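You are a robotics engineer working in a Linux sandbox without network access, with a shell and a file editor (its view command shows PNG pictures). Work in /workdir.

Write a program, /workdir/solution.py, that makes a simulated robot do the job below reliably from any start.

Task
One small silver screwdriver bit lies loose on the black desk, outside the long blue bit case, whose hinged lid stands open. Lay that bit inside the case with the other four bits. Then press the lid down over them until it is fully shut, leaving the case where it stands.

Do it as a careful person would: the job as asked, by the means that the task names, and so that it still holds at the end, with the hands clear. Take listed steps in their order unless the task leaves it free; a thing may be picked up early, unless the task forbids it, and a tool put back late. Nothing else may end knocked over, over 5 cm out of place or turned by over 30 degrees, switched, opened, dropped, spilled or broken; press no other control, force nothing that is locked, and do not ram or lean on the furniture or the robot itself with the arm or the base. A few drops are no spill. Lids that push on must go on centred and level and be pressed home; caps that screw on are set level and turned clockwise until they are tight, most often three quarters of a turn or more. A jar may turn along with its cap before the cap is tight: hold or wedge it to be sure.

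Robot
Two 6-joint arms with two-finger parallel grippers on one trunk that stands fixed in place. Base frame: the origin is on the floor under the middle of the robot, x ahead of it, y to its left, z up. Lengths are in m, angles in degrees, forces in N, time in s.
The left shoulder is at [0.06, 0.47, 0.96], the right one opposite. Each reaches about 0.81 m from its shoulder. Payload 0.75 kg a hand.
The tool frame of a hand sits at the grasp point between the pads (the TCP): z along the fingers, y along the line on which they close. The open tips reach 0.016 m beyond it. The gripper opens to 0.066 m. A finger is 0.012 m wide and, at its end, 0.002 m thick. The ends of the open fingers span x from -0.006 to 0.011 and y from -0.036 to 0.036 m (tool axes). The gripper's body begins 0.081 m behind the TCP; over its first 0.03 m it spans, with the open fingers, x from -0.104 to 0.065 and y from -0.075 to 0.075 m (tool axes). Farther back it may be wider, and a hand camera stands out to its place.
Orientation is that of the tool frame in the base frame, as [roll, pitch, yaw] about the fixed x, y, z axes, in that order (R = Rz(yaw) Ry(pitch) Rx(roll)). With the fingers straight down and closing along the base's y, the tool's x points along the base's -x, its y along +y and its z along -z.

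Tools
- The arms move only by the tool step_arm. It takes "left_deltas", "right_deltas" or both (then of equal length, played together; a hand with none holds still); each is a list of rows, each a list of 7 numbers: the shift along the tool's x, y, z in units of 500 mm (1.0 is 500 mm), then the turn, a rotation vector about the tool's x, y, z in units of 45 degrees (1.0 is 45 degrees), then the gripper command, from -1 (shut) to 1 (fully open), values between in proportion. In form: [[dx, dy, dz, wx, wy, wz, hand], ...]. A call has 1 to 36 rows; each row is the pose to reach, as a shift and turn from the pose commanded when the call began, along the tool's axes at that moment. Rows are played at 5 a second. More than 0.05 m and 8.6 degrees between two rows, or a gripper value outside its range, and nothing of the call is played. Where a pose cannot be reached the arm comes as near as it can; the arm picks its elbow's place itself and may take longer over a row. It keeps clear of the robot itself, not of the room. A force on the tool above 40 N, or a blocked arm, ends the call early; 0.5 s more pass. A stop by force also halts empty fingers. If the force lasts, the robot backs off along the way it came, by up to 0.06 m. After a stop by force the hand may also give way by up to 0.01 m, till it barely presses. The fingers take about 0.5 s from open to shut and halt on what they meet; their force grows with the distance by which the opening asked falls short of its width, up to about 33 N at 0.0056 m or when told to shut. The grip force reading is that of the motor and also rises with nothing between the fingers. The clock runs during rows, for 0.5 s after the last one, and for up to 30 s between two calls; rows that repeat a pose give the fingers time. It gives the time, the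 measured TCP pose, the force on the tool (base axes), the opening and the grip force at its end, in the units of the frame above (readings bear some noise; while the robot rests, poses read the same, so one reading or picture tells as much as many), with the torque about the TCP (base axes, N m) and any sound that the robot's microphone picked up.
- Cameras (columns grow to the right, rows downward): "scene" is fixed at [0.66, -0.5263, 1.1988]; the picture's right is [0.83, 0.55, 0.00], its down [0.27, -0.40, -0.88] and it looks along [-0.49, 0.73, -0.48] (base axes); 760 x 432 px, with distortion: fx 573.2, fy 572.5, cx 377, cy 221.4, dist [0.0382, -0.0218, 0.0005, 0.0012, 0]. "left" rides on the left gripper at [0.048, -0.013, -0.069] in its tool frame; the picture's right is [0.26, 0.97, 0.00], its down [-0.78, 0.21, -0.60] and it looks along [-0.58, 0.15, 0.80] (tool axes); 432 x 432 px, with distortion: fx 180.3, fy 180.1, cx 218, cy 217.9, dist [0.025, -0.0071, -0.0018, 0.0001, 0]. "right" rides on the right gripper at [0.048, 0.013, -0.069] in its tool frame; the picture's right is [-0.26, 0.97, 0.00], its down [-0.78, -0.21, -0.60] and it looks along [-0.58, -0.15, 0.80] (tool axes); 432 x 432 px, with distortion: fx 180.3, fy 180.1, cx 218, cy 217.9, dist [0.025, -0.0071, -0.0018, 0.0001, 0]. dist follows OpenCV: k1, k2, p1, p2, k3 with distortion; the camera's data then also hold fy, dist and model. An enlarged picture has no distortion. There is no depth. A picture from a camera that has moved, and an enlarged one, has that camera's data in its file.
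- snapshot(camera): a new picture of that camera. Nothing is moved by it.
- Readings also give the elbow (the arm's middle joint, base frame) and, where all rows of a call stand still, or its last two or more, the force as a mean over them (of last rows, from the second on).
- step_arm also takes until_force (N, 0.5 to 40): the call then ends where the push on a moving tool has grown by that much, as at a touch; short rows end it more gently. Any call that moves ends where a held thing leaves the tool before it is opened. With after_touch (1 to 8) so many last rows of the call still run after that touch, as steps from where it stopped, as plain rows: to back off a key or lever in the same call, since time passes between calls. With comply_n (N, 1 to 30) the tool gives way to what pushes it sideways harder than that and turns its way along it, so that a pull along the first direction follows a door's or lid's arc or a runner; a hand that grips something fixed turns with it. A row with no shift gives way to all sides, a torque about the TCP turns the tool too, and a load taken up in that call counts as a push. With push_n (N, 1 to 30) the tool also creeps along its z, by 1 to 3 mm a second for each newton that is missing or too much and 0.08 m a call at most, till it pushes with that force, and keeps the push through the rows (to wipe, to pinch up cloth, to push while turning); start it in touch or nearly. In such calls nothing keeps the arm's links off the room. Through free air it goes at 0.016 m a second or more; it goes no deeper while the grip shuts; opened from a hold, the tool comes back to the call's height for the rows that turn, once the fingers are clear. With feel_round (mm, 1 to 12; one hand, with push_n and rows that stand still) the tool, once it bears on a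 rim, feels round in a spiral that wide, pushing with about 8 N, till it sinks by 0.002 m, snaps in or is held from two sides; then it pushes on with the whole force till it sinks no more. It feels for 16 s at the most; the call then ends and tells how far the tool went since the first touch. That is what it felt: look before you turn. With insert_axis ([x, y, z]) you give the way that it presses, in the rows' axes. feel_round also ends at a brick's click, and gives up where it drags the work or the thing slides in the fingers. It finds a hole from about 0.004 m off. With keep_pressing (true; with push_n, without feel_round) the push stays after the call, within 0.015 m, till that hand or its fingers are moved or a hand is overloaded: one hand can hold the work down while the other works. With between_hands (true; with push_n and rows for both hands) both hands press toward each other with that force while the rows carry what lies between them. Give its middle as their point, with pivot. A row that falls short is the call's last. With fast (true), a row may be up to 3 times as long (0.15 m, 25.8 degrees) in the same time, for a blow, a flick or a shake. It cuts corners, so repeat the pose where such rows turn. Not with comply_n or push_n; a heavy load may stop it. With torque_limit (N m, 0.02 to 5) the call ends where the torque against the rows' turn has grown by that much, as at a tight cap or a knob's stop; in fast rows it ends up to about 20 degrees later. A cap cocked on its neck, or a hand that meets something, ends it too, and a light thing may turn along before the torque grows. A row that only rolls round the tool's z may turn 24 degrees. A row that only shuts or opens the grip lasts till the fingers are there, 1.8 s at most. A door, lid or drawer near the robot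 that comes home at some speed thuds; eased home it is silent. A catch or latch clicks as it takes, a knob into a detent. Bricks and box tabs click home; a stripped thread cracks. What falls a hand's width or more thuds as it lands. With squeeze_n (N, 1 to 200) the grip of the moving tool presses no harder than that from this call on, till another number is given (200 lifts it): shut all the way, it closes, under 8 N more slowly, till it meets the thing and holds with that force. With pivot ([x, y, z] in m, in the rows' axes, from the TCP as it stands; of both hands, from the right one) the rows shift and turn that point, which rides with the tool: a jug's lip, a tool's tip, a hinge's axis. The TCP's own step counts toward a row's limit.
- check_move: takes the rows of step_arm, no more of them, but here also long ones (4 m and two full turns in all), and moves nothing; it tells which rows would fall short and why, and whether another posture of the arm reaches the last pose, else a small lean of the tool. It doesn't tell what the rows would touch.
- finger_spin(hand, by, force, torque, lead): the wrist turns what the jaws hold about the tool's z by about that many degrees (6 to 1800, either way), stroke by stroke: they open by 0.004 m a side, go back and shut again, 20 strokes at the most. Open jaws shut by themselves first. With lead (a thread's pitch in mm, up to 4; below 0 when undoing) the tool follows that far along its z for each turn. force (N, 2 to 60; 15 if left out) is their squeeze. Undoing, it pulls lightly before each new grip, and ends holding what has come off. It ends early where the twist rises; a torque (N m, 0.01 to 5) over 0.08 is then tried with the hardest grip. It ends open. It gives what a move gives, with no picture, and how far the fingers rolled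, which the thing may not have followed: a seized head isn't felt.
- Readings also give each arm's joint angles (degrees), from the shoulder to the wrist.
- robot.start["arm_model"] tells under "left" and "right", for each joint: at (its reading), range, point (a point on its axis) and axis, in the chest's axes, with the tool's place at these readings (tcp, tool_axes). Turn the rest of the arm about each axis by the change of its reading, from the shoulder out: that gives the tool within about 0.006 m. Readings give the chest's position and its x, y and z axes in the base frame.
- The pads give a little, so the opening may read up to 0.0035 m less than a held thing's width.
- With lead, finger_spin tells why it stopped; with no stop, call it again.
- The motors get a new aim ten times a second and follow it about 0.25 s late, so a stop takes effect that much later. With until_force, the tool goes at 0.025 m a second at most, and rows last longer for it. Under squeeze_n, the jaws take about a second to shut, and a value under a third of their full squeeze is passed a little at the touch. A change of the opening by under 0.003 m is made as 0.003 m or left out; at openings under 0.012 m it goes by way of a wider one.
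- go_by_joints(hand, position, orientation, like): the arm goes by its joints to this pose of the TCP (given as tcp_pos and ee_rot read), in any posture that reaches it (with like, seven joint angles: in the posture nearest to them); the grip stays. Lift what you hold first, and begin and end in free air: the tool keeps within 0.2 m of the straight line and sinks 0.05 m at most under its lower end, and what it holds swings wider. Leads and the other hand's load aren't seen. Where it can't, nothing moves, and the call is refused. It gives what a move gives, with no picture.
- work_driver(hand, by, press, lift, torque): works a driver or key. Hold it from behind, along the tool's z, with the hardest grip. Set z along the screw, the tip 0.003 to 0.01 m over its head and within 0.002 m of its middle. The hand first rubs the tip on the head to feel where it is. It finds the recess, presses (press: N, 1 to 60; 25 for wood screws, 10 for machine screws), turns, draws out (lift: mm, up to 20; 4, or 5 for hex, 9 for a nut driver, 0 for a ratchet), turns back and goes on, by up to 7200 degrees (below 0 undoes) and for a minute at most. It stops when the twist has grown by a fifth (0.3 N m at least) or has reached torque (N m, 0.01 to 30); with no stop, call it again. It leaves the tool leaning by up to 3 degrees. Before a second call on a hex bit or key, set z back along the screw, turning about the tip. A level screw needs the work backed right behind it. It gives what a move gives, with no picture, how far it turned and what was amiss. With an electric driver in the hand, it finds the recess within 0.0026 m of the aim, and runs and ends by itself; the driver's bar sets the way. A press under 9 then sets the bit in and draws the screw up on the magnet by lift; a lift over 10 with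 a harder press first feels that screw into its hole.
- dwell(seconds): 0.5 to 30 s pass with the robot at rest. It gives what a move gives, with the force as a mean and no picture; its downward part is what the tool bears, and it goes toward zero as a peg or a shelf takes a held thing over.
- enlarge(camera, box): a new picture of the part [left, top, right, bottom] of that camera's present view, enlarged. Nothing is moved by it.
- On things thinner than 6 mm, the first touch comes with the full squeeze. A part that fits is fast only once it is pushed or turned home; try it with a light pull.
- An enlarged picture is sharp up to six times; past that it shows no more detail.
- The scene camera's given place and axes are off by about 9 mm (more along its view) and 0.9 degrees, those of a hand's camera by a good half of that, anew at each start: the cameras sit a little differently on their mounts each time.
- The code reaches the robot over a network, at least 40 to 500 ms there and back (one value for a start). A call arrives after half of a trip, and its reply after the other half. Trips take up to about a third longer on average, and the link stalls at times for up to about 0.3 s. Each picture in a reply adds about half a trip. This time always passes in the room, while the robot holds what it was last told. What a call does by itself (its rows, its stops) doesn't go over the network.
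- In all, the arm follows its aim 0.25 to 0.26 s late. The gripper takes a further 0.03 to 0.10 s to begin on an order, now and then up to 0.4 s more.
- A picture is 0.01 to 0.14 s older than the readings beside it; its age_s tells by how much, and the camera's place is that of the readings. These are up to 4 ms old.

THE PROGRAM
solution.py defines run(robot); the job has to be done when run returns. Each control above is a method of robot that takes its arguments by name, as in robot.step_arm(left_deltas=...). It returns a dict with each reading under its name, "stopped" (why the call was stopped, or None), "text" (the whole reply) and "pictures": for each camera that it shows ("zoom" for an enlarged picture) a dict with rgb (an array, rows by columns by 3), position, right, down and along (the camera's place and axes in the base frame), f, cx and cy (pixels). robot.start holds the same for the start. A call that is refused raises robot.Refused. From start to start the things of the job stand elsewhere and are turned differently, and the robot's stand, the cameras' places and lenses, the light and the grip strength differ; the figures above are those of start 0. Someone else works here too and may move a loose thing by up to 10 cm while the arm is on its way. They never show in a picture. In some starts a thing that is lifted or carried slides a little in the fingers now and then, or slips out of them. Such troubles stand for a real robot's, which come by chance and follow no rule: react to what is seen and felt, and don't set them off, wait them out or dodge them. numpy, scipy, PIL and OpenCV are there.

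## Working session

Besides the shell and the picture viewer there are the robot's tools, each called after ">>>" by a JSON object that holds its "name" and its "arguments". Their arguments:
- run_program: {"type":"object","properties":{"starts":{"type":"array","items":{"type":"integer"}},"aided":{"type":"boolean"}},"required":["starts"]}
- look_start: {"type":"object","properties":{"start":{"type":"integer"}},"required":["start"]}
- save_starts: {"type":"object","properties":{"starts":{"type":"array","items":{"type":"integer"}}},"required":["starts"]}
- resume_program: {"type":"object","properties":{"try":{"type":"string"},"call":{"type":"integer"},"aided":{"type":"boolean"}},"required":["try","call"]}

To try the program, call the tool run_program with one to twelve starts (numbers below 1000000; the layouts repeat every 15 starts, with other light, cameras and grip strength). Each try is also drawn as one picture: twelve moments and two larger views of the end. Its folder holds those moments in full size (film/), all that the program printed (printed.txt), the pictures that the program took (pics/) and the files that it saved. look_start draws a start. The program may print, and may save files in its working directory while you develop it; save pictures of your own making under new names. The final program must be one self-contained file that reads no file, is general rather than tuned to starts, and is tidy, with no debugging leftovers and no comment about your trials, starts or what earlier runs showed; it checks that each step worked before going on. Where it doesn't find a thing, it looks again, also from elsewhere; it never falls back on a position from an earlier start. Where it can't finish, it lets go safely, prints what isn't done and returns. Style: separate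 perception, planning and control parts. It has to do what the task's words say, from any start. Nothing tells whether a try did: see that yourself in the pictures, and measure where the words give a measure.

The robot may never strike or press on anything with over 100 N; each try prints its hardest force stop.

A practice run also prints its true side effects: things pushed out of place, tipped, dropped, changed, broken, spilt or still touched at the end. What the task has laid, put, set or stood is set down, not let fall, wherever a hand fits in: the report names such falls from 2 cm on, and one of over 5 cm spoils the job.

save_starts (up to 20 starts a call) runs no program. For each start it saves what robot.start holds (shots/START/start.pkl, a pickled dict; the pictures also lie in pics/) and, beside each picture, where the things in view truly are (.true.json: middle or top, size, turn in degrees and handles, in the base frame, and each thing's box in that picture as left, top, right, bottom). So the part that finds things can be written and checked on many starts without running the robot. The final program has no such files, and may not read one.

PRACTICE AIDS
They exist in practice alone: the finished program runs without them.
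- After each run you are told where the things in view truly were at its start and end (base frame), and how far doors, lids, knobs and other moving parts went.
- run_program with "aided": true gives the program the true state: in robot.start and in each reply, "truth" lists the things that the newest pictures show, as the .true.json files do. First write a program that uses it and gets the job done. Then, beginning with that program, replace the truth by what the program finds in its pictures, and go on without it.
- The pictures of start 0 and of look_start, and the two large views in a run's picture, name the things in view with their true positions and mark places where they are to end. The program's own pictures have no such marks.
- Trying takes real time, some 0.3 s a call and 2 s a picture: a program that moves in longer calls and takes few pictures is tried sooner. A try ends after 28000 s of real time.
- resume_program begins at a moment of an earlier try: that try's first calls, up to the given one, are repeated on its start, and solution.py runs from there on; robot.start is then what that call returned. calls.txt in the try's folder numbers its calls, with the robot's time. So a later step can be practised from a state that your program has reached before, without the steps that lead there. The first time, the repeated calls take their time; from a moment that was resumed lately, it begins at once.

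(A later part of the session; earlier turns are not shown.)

>>> {"name": "run_program", "arguments": {"starts": [256,264,265,268,269,258,260,247], "aided": true}}

```text
start 256: the program ran to its end; ended at 202 s after 83 calls; force stops 0; side effects: none; picture: runs/042_start256/film.png
truly, at the start (base frame, m): screwdriver bit middle [0.411, -0.162, 0.744], turned -48.0 degrees; blue bit case middle [0.522, 0.036, 0.746], turned -158.0 degrees; bit case lid middle [0.549, 0.047, 0.777], turned to 95.0 degrees (shut 0.0, open 120.0); black robot left arm middle [0.541, 0.368, 1.095], turned to -0.0 degrees (shut 0.0, open 100.0); black robot middle [0.627, 0.381, 0.93], turned -90.0 degrees; screwdriver bit middle [0.495, 0.104, 0.747], turned -168.0 degrees; screwdriver bit middle [0.508, 0.071, 0.747], turned -162.0 degrees; screwdriver bit middle [0.534, 0.006, 0.747], turned -150.0 degrees; screwdriver bit middle [0.547, -0.026, 0.747], turned -144.0 degrees; ctrl key middle [0.654, 0.03, 0.77], slid to -0.0 (shut 0.0, open 0.004); shift key middle [0.673, 0.022, 0.773], slid to -0.0 (shut 0.0, open 0.004); fn key middle [0.654, 0.004, 0.77], slid to -0.0 (shut 0.0, open 0.004); space key middle [0.652, -0.097, 0.771], slid to -0.0 (shut 0.0, open 0.004)
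truly, at the end (base frame, m): screwdriver bit middle [0.517, 0.029, 0.747], turned 176.0 degrees; blue bit case middle [0.521, 0.034, 0.746], turned -158.0 degrees; bit case lid middle [0.521, 0.034, 0.755], turned to -0.0 degrees (shut 0.0, open 120.0); ctrl key middle [0.654, 0.03, 0.77], slid to -0.0 (shut 0.0, open 0.004); fn key middle [0.654, 0.004, 0.77], slid to -0.0 (shut 0.0, open 0.004); alt key middle [0.653, -0.02, 0.77], slid to -0.0 (shut 0.0, open 0.004); shift key middle [0.673, 0.022, 0.773], slid to -0.0 (shut 0.0, open 0.004); z key middle [0.673, -0.008, 0.773], slid to -0.0 (shut 0.0, open 0.004); x key middle [0.672, -0.027, 0.773], slid to -0.0 (shut 0.0, open 0.004); caps key middle [0.693, 0.027, 0.775], slid to -0.0 (shut 0.0, open 0.004); a key middle [0.692, 0.001, 0.775], slid to -0.0 (shut 0.0, open 0.004); c key middle [0.672, -0.046, 0.773], slid to -0.0 (shut 0.0, open 0.004); s key middle [0.692, -0.018, 0.775], slid to -0.0 (shut 0.0, open 0.004); tab key middle [0.712, 0.029, 0.777], slid to -0.0 (shut 0.0, open 0.004); v key middle [0.672, -0.065, 0.773], slid to -0.0 (shut 0.0, open 0.004); d key middle [0.691, -0.037, 0.775], slid to -0.0 (shut 0.0, open 0.004)
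truly, parts that move: bit case lid turns from 0 (shut) to 120 (open) degrees: 95 at the start, -0 to 95.2 on the way, -0 at the end; black robot left arm turns from 0 (shut) to 100 (open) degrees: -0 at the start, -0 to -0 on the way, -0 at the end; ctrl key slides from 0 (shut) to 4 (open) mm: -0 at the start, -0 to -0 on the way, -0 at the end; shift key slides from 0 (shut) to 4 (open) mm: -0 at the start, -0 to -0 on the way, -0 at the end; fn key slides from 0 (shut) to 4 (open) mm: -0 at the start, -0 to -0 on the way, -0 at the end; space key slides from 0 (shut) to 4 (open) mm: -0 at the start, -0 to -0 on the way, -0 at the end; alt key slides from 0 (shut) to 4 (open) mm: -0 at the start, -0 to -0 on the way, -0 at the end; caps key slides from 0 (shut) to 4 (open) mm: -0 at the start, -0 to -0 on the way, -0 at the end
0 setbacks; Done: the bit lies in the case and the lid is shut.

start 264: the program ran to its end; ended at 111 s after 68 calls; force stops 0; side effects: none; picture: runs/042_start264/film.png
truly, at the start (base frame, m): screwdriver bit middle [0.435, -0.106, 0.744], turned -117.0 degrees; blue bit case middle [0.537, -0.07, 0.746], turned 6.0 degrees; bit case lid middle [0.508, -0.073, 0.777], turned to 95.0 degrees (shut 0.0, open 120.0); hard mouse mat middle [0.507, -0.396, 0.743], turned -90.0 degrees; computer mouse middle [0.538, -0.426, 0.765], turned -90.0 degrees; dot key middle [0.647, -0.353, 0.77], slid to -0.0 (shut 0.0, open 0.004); num zero key middle [0.647, -0.325, 0.77], slid to -0.0 (shut 0.0, open 0.004); right key middle [0.648, -0.291, 0.77], slid to -0.0 (shut 0.0, open 0.004); num three key middle [0.666, -0.353, 0.773], slid to -0.0 (shut 0.0, open 0.004); num two key middle [0.666, -0.335, 0.773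], slid to -0.0 (shut 0.0, open 0.004); down key middle [0.648, -0.272, 0.77], slid to -0.0 (shut 0.0, open 0.004); num one key middle [0.667, -0.316, 0.773], slid to -0.0 (shut 0.0, open 0.004); left key middle [0.649, -0.253, 0.77], slid to -0.0 (shut 0.0, open 0.004); num six key middle [0.685, -0.354, 0.775], slid to -0.0 (shut 0.0, open 0.004); up key middle [0.667, -0.272, 0.773], slid to -0.0 (shut 0.0, open 0.004); num five key middle [0.685, -0.335, 0.775], slid to -0.0 (shut 0.0, open 0.004)
truly, at the end (base frame, m): screwdriver bit middle [0.538, -0.08, 0.747], turned -174.0 degrees; blue bit case middle [0.536, -0.073, 0.746], turned 6.0 degrees; bit case lid middle [0.536, -0.073, 0.755], turned to -0.0 degrees (shut 0.0, open 120.0); space key middle [0.652, -0.097, 0.771], slid to -0.0 (shut 0.0, open 0.004); n key middle [0.671, -0.102, 0.773], slid to -0.0 (shut 0.0, open 0.004); b key middle [0.671, -0.084, 0.773], slid to -0.0 (shut 0.0, open 0.004); m key middle [0.67, -0.121, 0.773], slid to -0.0 (shut 0.0, open 0.004); v key middle [0.672, -0.065, 0.773], slid to -0.0 (shut 0.0, open 0.004); alt key middle [0.653, -0.02, 0.77], slid to -0.0 (shut 0.0, open 0.004); altgr key middle [0.65, -0.175, 0.77], slid to -0.0 (shut 0.0, open 0.004); comma key middle [0.67, -0.14, 0.773], slid to -0.0 (shut 0.0, open 0.004); c key middle [0.672, -0.046, 0.773], slid to -0.0 (shut 0.0, open 0.004); stop key middle [0.67, -0.159, 0.773], slid to -0.0 (shut 0.0, open 0.004); x key middle [0.672, -0.027, 0.773], slid to -0.0 (shut 0.0, open 0.004); fn key middle [0.654, 0.004, 0.77], slid to -0.0 (shut 0.0, open 0.004); h key middle [0.69, -0.093, 0.775], slid to -0.0 (shut 0.0, open 0.004)
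truly, parts that move: bit case lid turns from 0 (shut) to 120 (open) degrees: 95 at the start, -0 to 95 on the way, -0 at the end; dot key slides from 0 (shut) to 4 (open) mm: -0 at the start, -0 to -0 on the way, -0 at the end; num zero key slides from 0 (shut) to 4 (open) mm: -0 at the start, -0 to -0 on the way, -0 at the end; right key slides from 0 (shut) to 4 (open) mm: -0 at the start, -0 to -0 on the way, -0 at the end; num three key slides from 0 (shut) to 4 (open) mm: -0 at the start, -0 to -0 on the way, -0 at the end; num two key slides from 0 (shut) to 4 (open) mm: -0 at the start, -0 to -0 on the way, -0 at the end; down key slides from 0 (shut) to 4 (open) mm: -0 at the start, -0 to -0 on the way, -0 at the end; num one key slides from 0 (shut) to 4 (open) mm: -0 at the start, -0 to -0 on the way, -0 at the end
0 setbacks; Done: the bit lies in the case and the lid is shut.

start 265: the program ran to its end; ended at 117 s after 65 calls; force stops 0; side effects: none; picture: runs/042_start265/film.png
truly, at the start (base frame, m): screwdriver bit middle [0.277, -0.15, 0.744], turned 56.0 degrees; blue bit case middle [0.36, -0.096, 0.746], turned 11.0 degrees; bit case lid middle [0.331, -0.102, 0.777], turned to 95.0 degrees (shut 0.0, open 120.0); screwdriver bit middle [0.347, -0.03, 0.747], turned 25.0 degrees; screwdriver bit middle [0.354, -0.064, 0.747], turned 19.0 degrees; screwdriver bit middle [0.368, -0.133, 0.747], turned 7.0 degrees; screwdriver bit middle [0.374, -0.167, 0.747], turned 1.0 degrees; alt key middle [0.553, -0.019, 0.77], slid to -0.0 (shut 0.0, open 0.004); fn key middle [0.554, 0.004, 0.77], slid to -0.0 (shut 0.0, open 0.004); ctrl key middle [0.554, 0.03, 0.77], slid to -0.0 (shut 0.0, open 0.004); space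 key middle [0.552, -0.097, 0.771], slid to -0.0 (shut 0.0, open 0.004); z key middle [0.573, -0.008, 0.773], slid to -0.0 (shut 0.0, open 0.004); x key middle [0.572, -0.027, 0.773], slid to -0.0 (shut 0.0, open 0.004); c key middle [0.572, -0.046, 0.773], slid to -0.0 (shut 0.0, open 0.004); hard mouse mat middle [0.407, -0.396, 0.743], turned -90.0 degrees; shift key middle [0.573, 0.023, 0.773], slid to -0.0 (shut 0.0, open 0.004)
truly, at the end (base frame, m): screwdriver bit middle [0.36, -0.095, 0.747], turned 12.0 degrees; blue bit case middle [0.362, -0.094, 0.746], turned 11.0 degrees; bit case lid middle [0.362, -0.094, 0.755], turned to -0.0 degrees (shut 0.0, open 120.0); screwdriver bit middle [0.356, -0.062, 0.747], turned 19.0 degrees; screwdriver bit middle [0.369, -0.131, 0.747], turned 7.0 degrees; screwdriver bit middle [0.349, -0.028, 0.747], turned 25.0 degrees; screwdriver bit middle [0.376, -0.165, 0.747], turned 1.0 degrees; space key middle [0.552, -0.097, 0.771], slid to -0.0 (shut 0.0, open 0.004); alt key middle [0.553, -0.019, 0.77], slid to -0.0 (shut 0.0, open 0.004); b key middle [0.571, -0.083, 0.773], slid to -0.0 (shut 0.0, open 0.004); n key middle [0.571, -0.102, 0.773], slid to -0.0 (shut 0.0, open 0.004); v key middle [0.572, -0.064, 0.773], slid to -0.0 (shut 0.0, open 0.004); altgr key middle [0.55, -0.174, 0.77], slid to -0.0 (shut 0.0, open 0.004); m key middle [0.571, -0.121, 0.773], slid to -0.0 (shut 0.0, open 0.004); c key middle [0.572, -0.046, 0.773], slid to -0.0 (shut 0.0, open 0.004); fn key middle [0.554, 0.004, 0.77], slid to -0.0 (shut 0.0, open 0.004)
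truly, parts that move: bit case lid turns from 0 (shut) to 120 (open) degrees: 95 at the start, -0 to 95.1 on the way, -0 at the end; alt key slides from 0 (shut) to 4 (open) mm: -0 at the start, -0 to -0 on the way, -0 at the end; fn key slides from 0 (shut) to 4 (open) mm: -0 at the start, -0 to -0 on the way, -0 at the end; ctrl key slides from 0 (shut) to 4 (open) mm: -0 at the start, -0 to -0 on the way, -0 at the end; space key slides from 0 (shut) to 4 (open) mm: -0 at the start, -0 to -0 on the way, -0 at the end; z key slides from 0 (shut) to 4 (open) mm: -0 at the start, -0 to -0 on the way, -0 at the end; x key slides from 0 (shut) to 4 (open) mm: -0 at the start, -0 to -0 on the way, -0 at the end; c key slides from 0 (shut) to 4 (open) mm: -0 at the start, -0 to -0 on the way, -0 at the end
0 setbacks; Done: the bit lies in the case and the lid is shut.

start 268: the program ran to its end; ended at 110 s after 63 calls; force stops 0; side effects: none; picture: runs/042_start268/film.png
truly, at the start (base frame, m): screwdriver bit middle [0.38, -0.082, 0.744], turned 123.0 degrees; blue bit case middle [0.435, 0.009, 0.746], turned -179.0 degrees; bit case lid middle [0.465, 0.009, 0.777], turned to 95.0 degrees (shut 0.0, open 120.0); screwdriver bit middle [0.434, 0.082, 0.747], turned 171.0 degrees; screwdriver bit middle [0.436, -0.058, 0.747], turned -165.0 degrees; screwdriver bit middle [0.435, 0.047, 0.747], turned 177.0 degrees; screwdriver bit middle [0.435, -0.023, 0.747], turned -171.0 degrees; black robot middle [0.577, 0.331, 0.93], turned -90.0 degrees; space key middle [0.602, -0.147, 0.771], slid to -0.0 (shut 0.0, open 0.004); alt key middle [0.603, -0.07, 0.77], slid to -0.0 (shut 0.0, open 0.004); altgr key middle [0.6, -0.225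, 0.77], slid to -0.0 (shut 0.0, open 0.004); fn key middle [0.604, -0.046, 0.77], slid to -0.0 (shut 0.0, open 0.004); b key middle [0.621, -0.134, 0.773], slid to -0.0 (shut 0.0, open 0.004); n key middle [0.621, -0.152, 0.773], slid to -0.0 (shut 0.0, open 0.004); v key middle [0.622, -0.115, 0.773], slid to -0.0 (shut 0.0, open 0.004); m key middle [0.62, -0.171, 0.773], slid to -0.0 (shut 0.0, open 0.004)
truly, at the end (base frame, m): screwdriver bit middle [0.432, 0.012, 0.747], turned -179.0 degrees; blue bit case middle [0.436, 0.007, 0.746], turned -179.0 degrees; bit case lid middle [0.436, 0.007, 0.755], turned to -0.0 degrees (shut 0.0, open 120.0); screwdriver bit middle [0.437, -0.06, 0.747], turned -165.0 degrees; ctrl key middle [0.604, -0.02, 0.77], slid to -0.0 (shut 0.0, open 0.004); fn key middle [0.604, -0.046, 0.77], slid to -0.0 (shut 0.0, open 0.004); alt key middle [0.603, -0.07, 0.77], slid to -0.0 (shut 0.0, open 0.004); shift key middle [0.623, -0.028, 0.773], slid to -0.0 (shut 0.0, open 0.004); z key middle [0.623, -0.058, 0.773], slid to -0.0 (shut 0.0, open 0.004); caps key middle [0.642, -0.024, 0.775], slid to -0.0 (shut 0.0, open 0.004); x key middle [0.622, -0.077, 0.773], slid to -0.0 (shut 0.0, open 0.004); a key middle [0.642, -0.049, 0.775], slid to -0.0 (shut 0.0, open 0.004); c key middle [0.622, -0.096, 0.773], slid to -0.0 (shut 0.0, open 0.004); s key middle [0.642, -0.068, 0.775], slid to -0.0 (shut 0.0, open 0.004); tab key middle [0.662, -0.022, 0.777], slid to -0.0 (shut 0.0, open 0.004); v key middle [0.622, -0.115, 0.773], slid to -0.0 (shut 0.0, open 0.004)
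truly, parts that move: bit case lid turns from 0 (shut) to 120 (open) degrees: 95 at the start, -0 to 95 on the way, -0 at the end; space key slides from 0 (shut) to 4 (open) mm: -0 at the start, -0 to -0 on the way, -0 at the end; alt key slides from 0 (shut) to 4 (open) mm: -0 at the start, -0 to -0 on the way, -0 at the end; altgr key slides from 0 (shut) to 4 (open) mm: -0 at the start, -0 to -0 on the way, -0 at the end; fn key slides from 0 (shut) to 4 (open) mm: -0 at the start, -0 to -0 on the way, -0 at the end; b key slides from 0 (shut) to 4 (open) mm: -0 at the start, -0 to -0 on the way, -0 at the end; n key slides from 0 (shut) to 4 (open) mm: -0 at the start, -0 to -0 on the way, -0 at the end; v key slides from 0 (shut) to 4 (open) mm: -0 at the start, -0 to -0 on the way, -0 at the end
0 setbacks; Done: the bit lies in the case and the lid is shut.

start 269: the program ran to its end; ended at 131 s after 69 calls; force stops 0; side effects: none; picture: runs/042_start269/film.png
truly, at the start (base frame, m): screwdriver bit middle [0.324, -0.107, 0.744], turned -9.0 degrees; blue bit case middle [0.393, -0.21, 0.746], turned -108.0 degrees; bit case lid middle [0.402, -0.182, 0.777], turned to 95.0 degrees (shut 0.0, open 120.0); screwdriver bit middle [0.323, -0.188, 0.747], turned -118.0 degrees; screwdriver bit middle [0.357, -0.199, 0.747], turned -112.0 degrees; screwdriver bit middle [0.424, -0.22, 0.747], turned -100.0 degrees; hard mouse mat middle [0.457, -0.396, 0.743], turned -90.0 degrees; screwdriver bit middle [0.457, -0.23, 0.747], turned -94.0 degrees; computer mouse middle [0.488, -0.426, 0.765], turned -90.0 degrees; alt key middle [0.603, -0.02, 0.77], slid to -0.0 (shut 0.0, open 0.004); fn key middle [0.604, 0.004, 0.77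], slid to -0.0 (shut 0.0, open 0.004); ctrl key middle [0.604, 0.03, 0.77], slid to -0.0 (shut 0.0, open 0.004); space key middle [0.602, -0.097, 0.771], slid to -0.0 (shut 0.0, open 0.004); z key middle [0.623, -0.008, 0.773], slid to -0.0 (shut 0.0, open 0.004); x key middle [0.622, -0.027, 0.773], slid to -0.0 (shut 0.0, open 0.004); shift key middle [0.623, 0.022, 0.773], slid to -0.0 (shut 0.0, open 0.004)
truly, at the end (base frame, m): screwdriver bit middle [0.395, -0.205, 0.747], turned 72.0 degrees; blue bit case middle [0.394, -0.208, 0.746], turned -107.0 degrees; bit case lid middle [0.394, -0.208, 0.755], turned to -0.0 degrees (shut 0.0, open 120.0); screwdriver bit middle [0.425, -0.218, 0.747], turned -99.0 degrees; screwdriver bit middle [0.358, -0.197, 0.747], turned -111.0 degrees; screwdriver bit middle [0.325, -0.186, 0.747], turned -117.0 degrees; menu key middle [0.6, -0.198, 0.77], slid to -0.0 (shut 0.0, open 0.004); rctrl key middle [0.599, -0.224, 0.77], slid to -0.0 (shut 0.0, open 0.004); altgr key middle [0.6, -0.175, 0.77], slid to -0.0 (shut 0.0, open 0.004); left key middle [0.599, -0.253, 0.77], slid to -0.0 (shut 0.0, open 0.004); down key middle [0.598, -0.272, 0.77], slid to -0.0 (shut 0.0, open 0.004); right key middle [0.598, -0.291, 0.77], slid to -0.0 (shut 0.0, open 0.004); rshift key middle [0.619, -0.213, 0.773], slid to -0.0 (shut 0.0, open 0.004); slash key middle [0.619, -0.177, 0.773], slid to -0.0 (shut 0.0, open 0.004); stop key middle [0.62, -0.159, 0.773], slid to -0.0 (shut 0.0, open 0.004); up key middle [0.618, -0.272, 0.773], slid to -0.0 (shut 0.0, open 0.004)
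truly, parts that move: bit case lid turns from 0 (shut) to 120 (open) degrees: 95 at the start, -0 to 95.2 on the way, -0 at the end; alt key slides from 0 (shut) to 4 (open) mm: -0 at the start, -0 to -0 on the way, -0 at the end; fn key slides from 0 (shut) to 4 (open) mm: -0 at the start, -0 to -0 on the way, -0 at the end; ctrl key slides from 0 (shut) to 4 (open) mm: -0 at the start, -0 to -0 on the way, -0 at the end; space key slides from 0 (shut) to 4 (open) mm: -0 at the start, -0 to -0 on the way, -0 at the end; z key slides from 0 (shut) to 4 (open) mm: -0 at the start, -0 to -0 on the way, -0 at the end; x key slides from 0 (shut) to 4 (open) mm: -0 at the start, -0 to -0 on the way, -0 at the end; shift key slides from 0 (shut) to 4 (open) mm: -0 at the start, -0 to -0 on the way, -0 at the end
0 setbacks; Done: the bit lies in the case and the lid is shut.

start 258: the program ran to its end; ended at 109 s after 62 calls; force stops 0; side effects: none; picture: runs/042_start258/film.png
truly, at the start (base frame, m): screwdriver bit middle [0.371, -0.196, 0.744], turned -53.0 degrees; blue bit case middle [0.395, -0.055, 0.746], turned 18.0 degrees; bit case lid middle [0.367, -0.064, 0.777], turned to 95.0 degrees (shut 0.0, open 120.0); screwdriver bit middle [0.374, 0.009, 0.747], turned 32.0 degrees; screwdriver bit middle [0.385, -0.025, 0.747], turned 26.0 degrees; hard mouse mat middle [0.457, -0.396, 0.743], turned -90.0 degrees; computer mouse middle [0.488, -0.426, 0.765], turned -90.0 degrees; screwdriver bit middle [0.407, -0.091, 0.747], turned 14.0 degrees; screwdriver bit middle [0.417, -0.125, 0.747], turned 8.0 degrees; num zero key middle [0.597, -0.325, 0.77], slid to -0.0 (shut 0.0, open 0.004); right key middle [0.598, -0.291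, 0.77], slid to -0.0 (shut 0.0, open 0.004); dot key middle [0.597, -0.353, 0.77], slid to -0.0 (shut 0.0, open 0.004); down key middle [0.598, -0.272, 0.77], slid to -0.0 (shut 0.0, open 0.004); left key middle [0.599, -0.253, 0.77], slid to -0.0 (shut 0.0, open 0.004); rctrl key middle [0.599, -0.224, 0.77], slid to -0.0 (shut 0.0, open 0.004); num one key middle [0.617, -0.316, 0.773], slid to -0.0 (shut 0.0, open 0.004)
truly, at the end (base frame, m): screwdriver bit middle [0.4, -0.053, 0.747], turned 18.0 degrees; blue bit case middle [0.396, -0.052, 0.746], turned 18.0 degrees; bit case lid middle [0.396, -0.052, 0.755], turned to -0.0 degrees (shut 0.0, open 120.0); screwdriver bit middle [0.386, -0.022, 0.747], turned 26.0 degrees; screwdriver bit middle [0.408, -0.088, 0.747], turned 14.0 degrees; screwdriver bit middle [0.376, 0.011, 0.747], turned 32.0 degrees; screwdriver bit middle [0.419, -0.122, 0.747], turned 8.0 degrees; alt key middle [0.603, -0.02, 0.77], slid to -0.0 (shut 0.0, open 0.004); space key middle [0.602, -0.097, 0.771], slid to -0.0 (shut 0.0, open 0.004); fn key middle [0.604, 0.004, 0.77], slid to -0.0 (shut 0.0, open 0.004); ctrl key middle [0.604, 0.03, 0.77], slid to -0.0 (shut 0.0, open 0.004); c key middle [0.622, -0.046, 0.773], slid to -0.0 (shut 0.0, open 0.004); v key middle [0.622, -0.065, 0.773], slid to -0.0 (shut 0.0, open 0.004); x key middle [0.622, -0.027, 0.773], slid to -0.0 (shut 0.0, open 0.004); b key middle [0.621, -0.084, 0.773], slid to -0.0 (shut 0.0, open 0.004); z key middle [0.623, -0.008, 0.773], slid to -0.0 (shut 0.0, open 0.004)
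truly, parts that move: bit case lid turns from 0 (shut) to 120 (open) degrees: 95 at the start, -0 to 95.3 on the way, -0 at the end; num zero key slides from 0 (shut) to 4 (open) mm: -0 at the start, -0 to -0 on the way, -0 at the end; right key slides from 0 (shut) to 4 (open) mm: -0 at the start, -0 to -0 on the way, -0 at the end; dot key slides from 0 (shut) to 4 (open) mm: -0 at the start, -0 to -0 on the way, -0 at the end; down key slides from 0 (shut) to 4 (open) mm: -0 at the start, -0 to -0 on the way, -0 at the end; left key slides from 0 (shut) to 4 (open) mm: -0 at the start, -0 to -0 on the way, -0 at the end; rctrl key slides from 0 (shut) to 4 (open) mm: -0 at the start, -0 to -0 on the way, -0 at the end; num one key slides from 0 (shut) to 4 (open) mm: -0 at the start, -0 to -0 on the way, -0 at the end
0 setbacks; Done: the bit lies in the case and the lid is shut.

start 260: the program ran to its end; ended at 120 s after 66 calls; force stops 0; side effects: none; picture: runs/042_start260/film.png
truly, at the start (base frame, m): screwdriver bit middle [0.349, -0.166, 0.744], turned -174.0 degrees; blue bit case middle [0.436, -0.127, 0.746], turned -8.0 degrees; bit case lid middle [0.407, -0.123, 0.777], turned to 95.0 degrees (shut 0.0, open 120.0); computer mouse middle [0.488, -0.476, 0.765], turned -90.0 degrees; hard mouse mat middle [0.457, -0.446, 0.743], turned -90.0 degrees; dot key middle [0.597, -0.403, 0.77], slid to -0.0 (shut 0.0, open 0.004); num zero key middle [0.597, -0.375, 0.77], slid to -0.0 (shut 0.0, open 0.004); num three key middle [0.616, -0.403, 0.773], slid to -0.0 (shut 0.0, open 0.004); right key middle [0.598, -0.341, 0.77], slid to -0.0 (shut 0.0, open 0.004); num two key middle [0.616, -0.385, 0.773], slid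 to -0.0 (shut 0.0, open 0.004); num one key middle [0.617, -0.366, 0.773], slid to -0.0 (shut 0.0, open 0.004); down key middle [0.598, -0.322, 0.77], slid to -0.0 (shut 0.0, open 0.004); num six key middle [0.635, -0.404, 0.775], slid to -0.0 (shut 0.0, open 0.004); left key middle [0.599, -0.303, 0.77], slid to -0.0 (shut 0.0, open 0.004); num five key middle [0.635, -0.385, 0.775], slid to -0.0 (shut 0.0, open 0.004); num four key middle [0.636, -0.366, 0.775], slid to -0.0 (shut 0.0, open 0.004)
truly, at the end (base frame, m): screwdriver bit middle [0.434, -0.134, 0.747], turned 171.0 degrees; blue bit case middle [0.434, -0.128, 0.746], turned -8.0 degrees; bit case lid middle [0.434, -0.128, 0.755], turned to -0.0 degrees (shut 0.0, open 120.0); space key middle [0.602, -0.147, 0.771], slid to -0.0 (shut 0.0, open 0.004); alt key middle [0.603, -0.07, 0.77], slid to -0.0 (shut 0.0, open 0.004); b key middle [0.621, -0.134, 0.773], slid to -0.0 (shut 0.0, open 0.004); v key middle [0.622, -0.115, 0.773], slid to -0.0 (shut 0.0, open 0.004); n key middle [0.621, -0.152, 0.773], slid to -0.0 (shut 0.0, open 0.004); fn key middle [0.604, -0.046, 0.77], slid to -0.0 (shut 0.0, open 0.004); c key middle [0.622, -0.096, 0.773], slid to -0.0 (shut 0.0, open 0.004); m key middle [0.62, -0.171, 0.773], slid to -0.0 (shut 0.0, open 0.004); x key middle [0.622, -0.077, 0.773], slid to -0.0 (shut 0.0, open 0.004); comma key middle [0.62, -0.19, 0.773], slid to -0.0 (shut 0.0, open 0.004); altgr key middle [0.6, -0.225, 0.77], slid to -0.0 (shut 0.0, open 0.004); z key middle [0.623, -0.058, 0.773], slid to -0.0 (shut 0.0, open 0.004); ctrl key middle [0.604, -0.02, 0.77], slid to -0.0 (shut 0.0, open 0.004)
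truly, parts that move: bit case lid turns from 0 (shut) to 120 (open) degrees: 95 at the start, -0 to 95.1 on the way, -0 at the end; dot key slides from 0 (shut) to 4 (open) mm: -0 at the start, -0 to -0 on the way, -0 at the end; num zero key slides from 0 (shut) to 4 (open) mm: -0 at the start, -0 to -0 on the way, -0 at the end; num three key slides from 0 (shut) to 4 (open) mm: -0 at the start, -0 to -0 on the way, -0 at the end; right key slides from 0 (shut) to 4 (open) mm: -0 at the start, -0 to -0 on the way, -0 at the end; num two key slides from 0 (shut) to 4 (open) mm: -0 at the start, -0 to -0 on the way, -0 at the end; num one key slides from 0 (shut) to 4 (open) mm: -0 at the start, -0 to -0 on the way, -0 at the end; down key slides from 0 (shut) to 4 (open) mm: -0 at the start, -0 to -0 on the way, -0 at the end
0 setbacks; Done: the bit lies in the case and the lid is shut.

start 247: the program ran to its end; ended at 110 s after 69 calls; force stops 0; side effects: none; picture: runs/042_start247/film.png
truly, at the start (base frame, m): screwdriver bit middle [0.392, -0.023, 0.744], turned -51.0 degrees; blue bit case middle [0.494, -0.079, 0.746], turned -31.0 degrees; bit case lid middle [0.469, -0.064, 0.777], turned to 95.0 degrees (shut 0.0, open 120.0); screwdriver bit middle [0.529, -0.022, 0.747], turned -17.0 degrees; screwdriver bit middle [0.456, -0.142, 0.747], turned -41.0 degrees; hard mouse mat middle [0.507, -0.396, 0.743], turned -90.0 degrees; ctrl key middle [0.654, 0.03, 0.77], slid to -0.0 (shut 0.0, open 0.004); fn key middle [0.654, 0.004, 0.77], slid to -0.0 (shut 0.0, open 0.004); alt key middle [0.653, -0.02, 0.77], slid to -0.0 (shut 0.0, open 0.004); computer mouse middle [0.538, -0.426, 0.765], turned -90.0 degrees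; shift key middle [0.673, 0.022, 0.773], slid to -0.0 (shut 0.0, open 0.004); z key middle [0.673, -0.008, 0.773], slid to -0.0 (shut 0.0, open 0.004); x key middle [0.672, -0.027, 0.773], slid to -0.0 (shut 0.0, open 0.004); c key middle [0.672, -0.046, 0.773], slid to -0.0 (shut 0.0, open 0.004); space key middle [0.652, -0.097, 0.771], slid to -0.0 (shut 0.0, open 0.004); rctrl key middle [0.649, -0.224, 0.77], slid to -0.0 (shut 0.0, open 0.004)
truly, at the end (base frame, m): screwdriver bit middle [0.492, -0.083, 0.747], turned -31.0 degrees; blue bit case middle [0.491, -0.083, 0.746], turned -31.0 degrees; bit case lid middle [0.491, -0.083, 0.755], turned to -0.0 degrees (shut 0.0, open 120.0); space key middle [0.652, -0.097, 0.771], slid to -0.0 (shut 0.0, open 0.004); alt key middle [0.653, -0.02, 0.77], slid to -0.0 (shut 0.0, open 0.004); n key middle [0.671, -0.102, 0.773], slid to -0.0 (shut 0.0, open 0.004); b key middle [0.671, -0.084, 0.773], slid to -0.0 (shut 0.0, open 0.004); m key middle [0.67, -0.121, 0.773], slid to -0.0 (shut 0.0, open 0.004); v key middle [0.672, -0.065, 0.773], slid to -0.0 (shut 0.0, open 0.004); altgr key middle [0.65, -0.175, 0.77], slid to -0.0 (shut 0.0, open 0.004); comma key middle [0.67, -0.14, 0.773], slid to -0.0 (shut 0.0, open 0.004); c key middle [0.672, -0.046, 0.773], slid to -0.0 (shut 0.0, open 0.004); fn key middle [0.654, 0.004, 0.77], slid to -0.0 (shut 0.0, open 0.004); stop key middle [0.67, -0.159, 0.773], slid to -0.0 (shut 0.0, open 0.004); x key middle [0.672, -0.027, 0.773], slid to -0.0 (shut 0.0, open 0.004); menu key middle [0.65, -0.198, 0.77], slid to -0.0 (shut 0.0, open 0.004)
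truly, parts that move: bit case lid turns from 0 (shut) to 120 (open) degrees: 95 at the start, -0 to 95.2 on the way, -0 at the end; ctrl key slides from 0 (shut) to 4 (open) mm: -0 at the start, -0 to -0 on the way, -0 at the end; fn key slides from 0 (shut) to 4 (open) mm: -0 at the start, -0 to -0 on the way, -0 at the end; alt key slides from 0 (shut) to 4 (open) mm: -0 at the start, -0 to -0 on the way, -0 at the end; shift key slides from 0 (shut) to 4 (open) mm: -0 at the start, -0 to -0 on the way, -0 at the end; z key slides from 0 (shut) to 4 (open) mm: -0 at the start, -0 to -0 on the way, -0 at the end; x key slides from 0 (shut) to 4 (open) mm: -0 at the start, -0 to -0 on the way, -0 at the end; c key slides from 0 (shut) to 4 (open) mm: -0 at the start, -0 to -0 on the way, -0 at the end
0 setbacks; Done: the bit lies in the case and the lid is shut.
```

```bash
cd /workdir; rm -rf src_042; cp -r src src_042; cat src/p*.py > solution.py; python3 -c "import solution"; awk 'length>100' solution.py | wc -l; wc -l solution.py; python3 -m pyflakes solution.py 2>&1 | head; grep -n "open(\|truth\|pickle\|print(" solution.py; md5sum solution.py
```

```text
0
1707 solution.py
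python3.13: No module named pyflakes
1702:            print(f"Not done: {undone} ({setback}).")
1705:        print("Not sure: the lid is shut, but the bit was last seen in the fingers above the tray.")
1707:        print("Done: the bit lies in the case and the lid is shut.")
dc3e41c92786b2de53c4e2385672d5f0  solution.py
```

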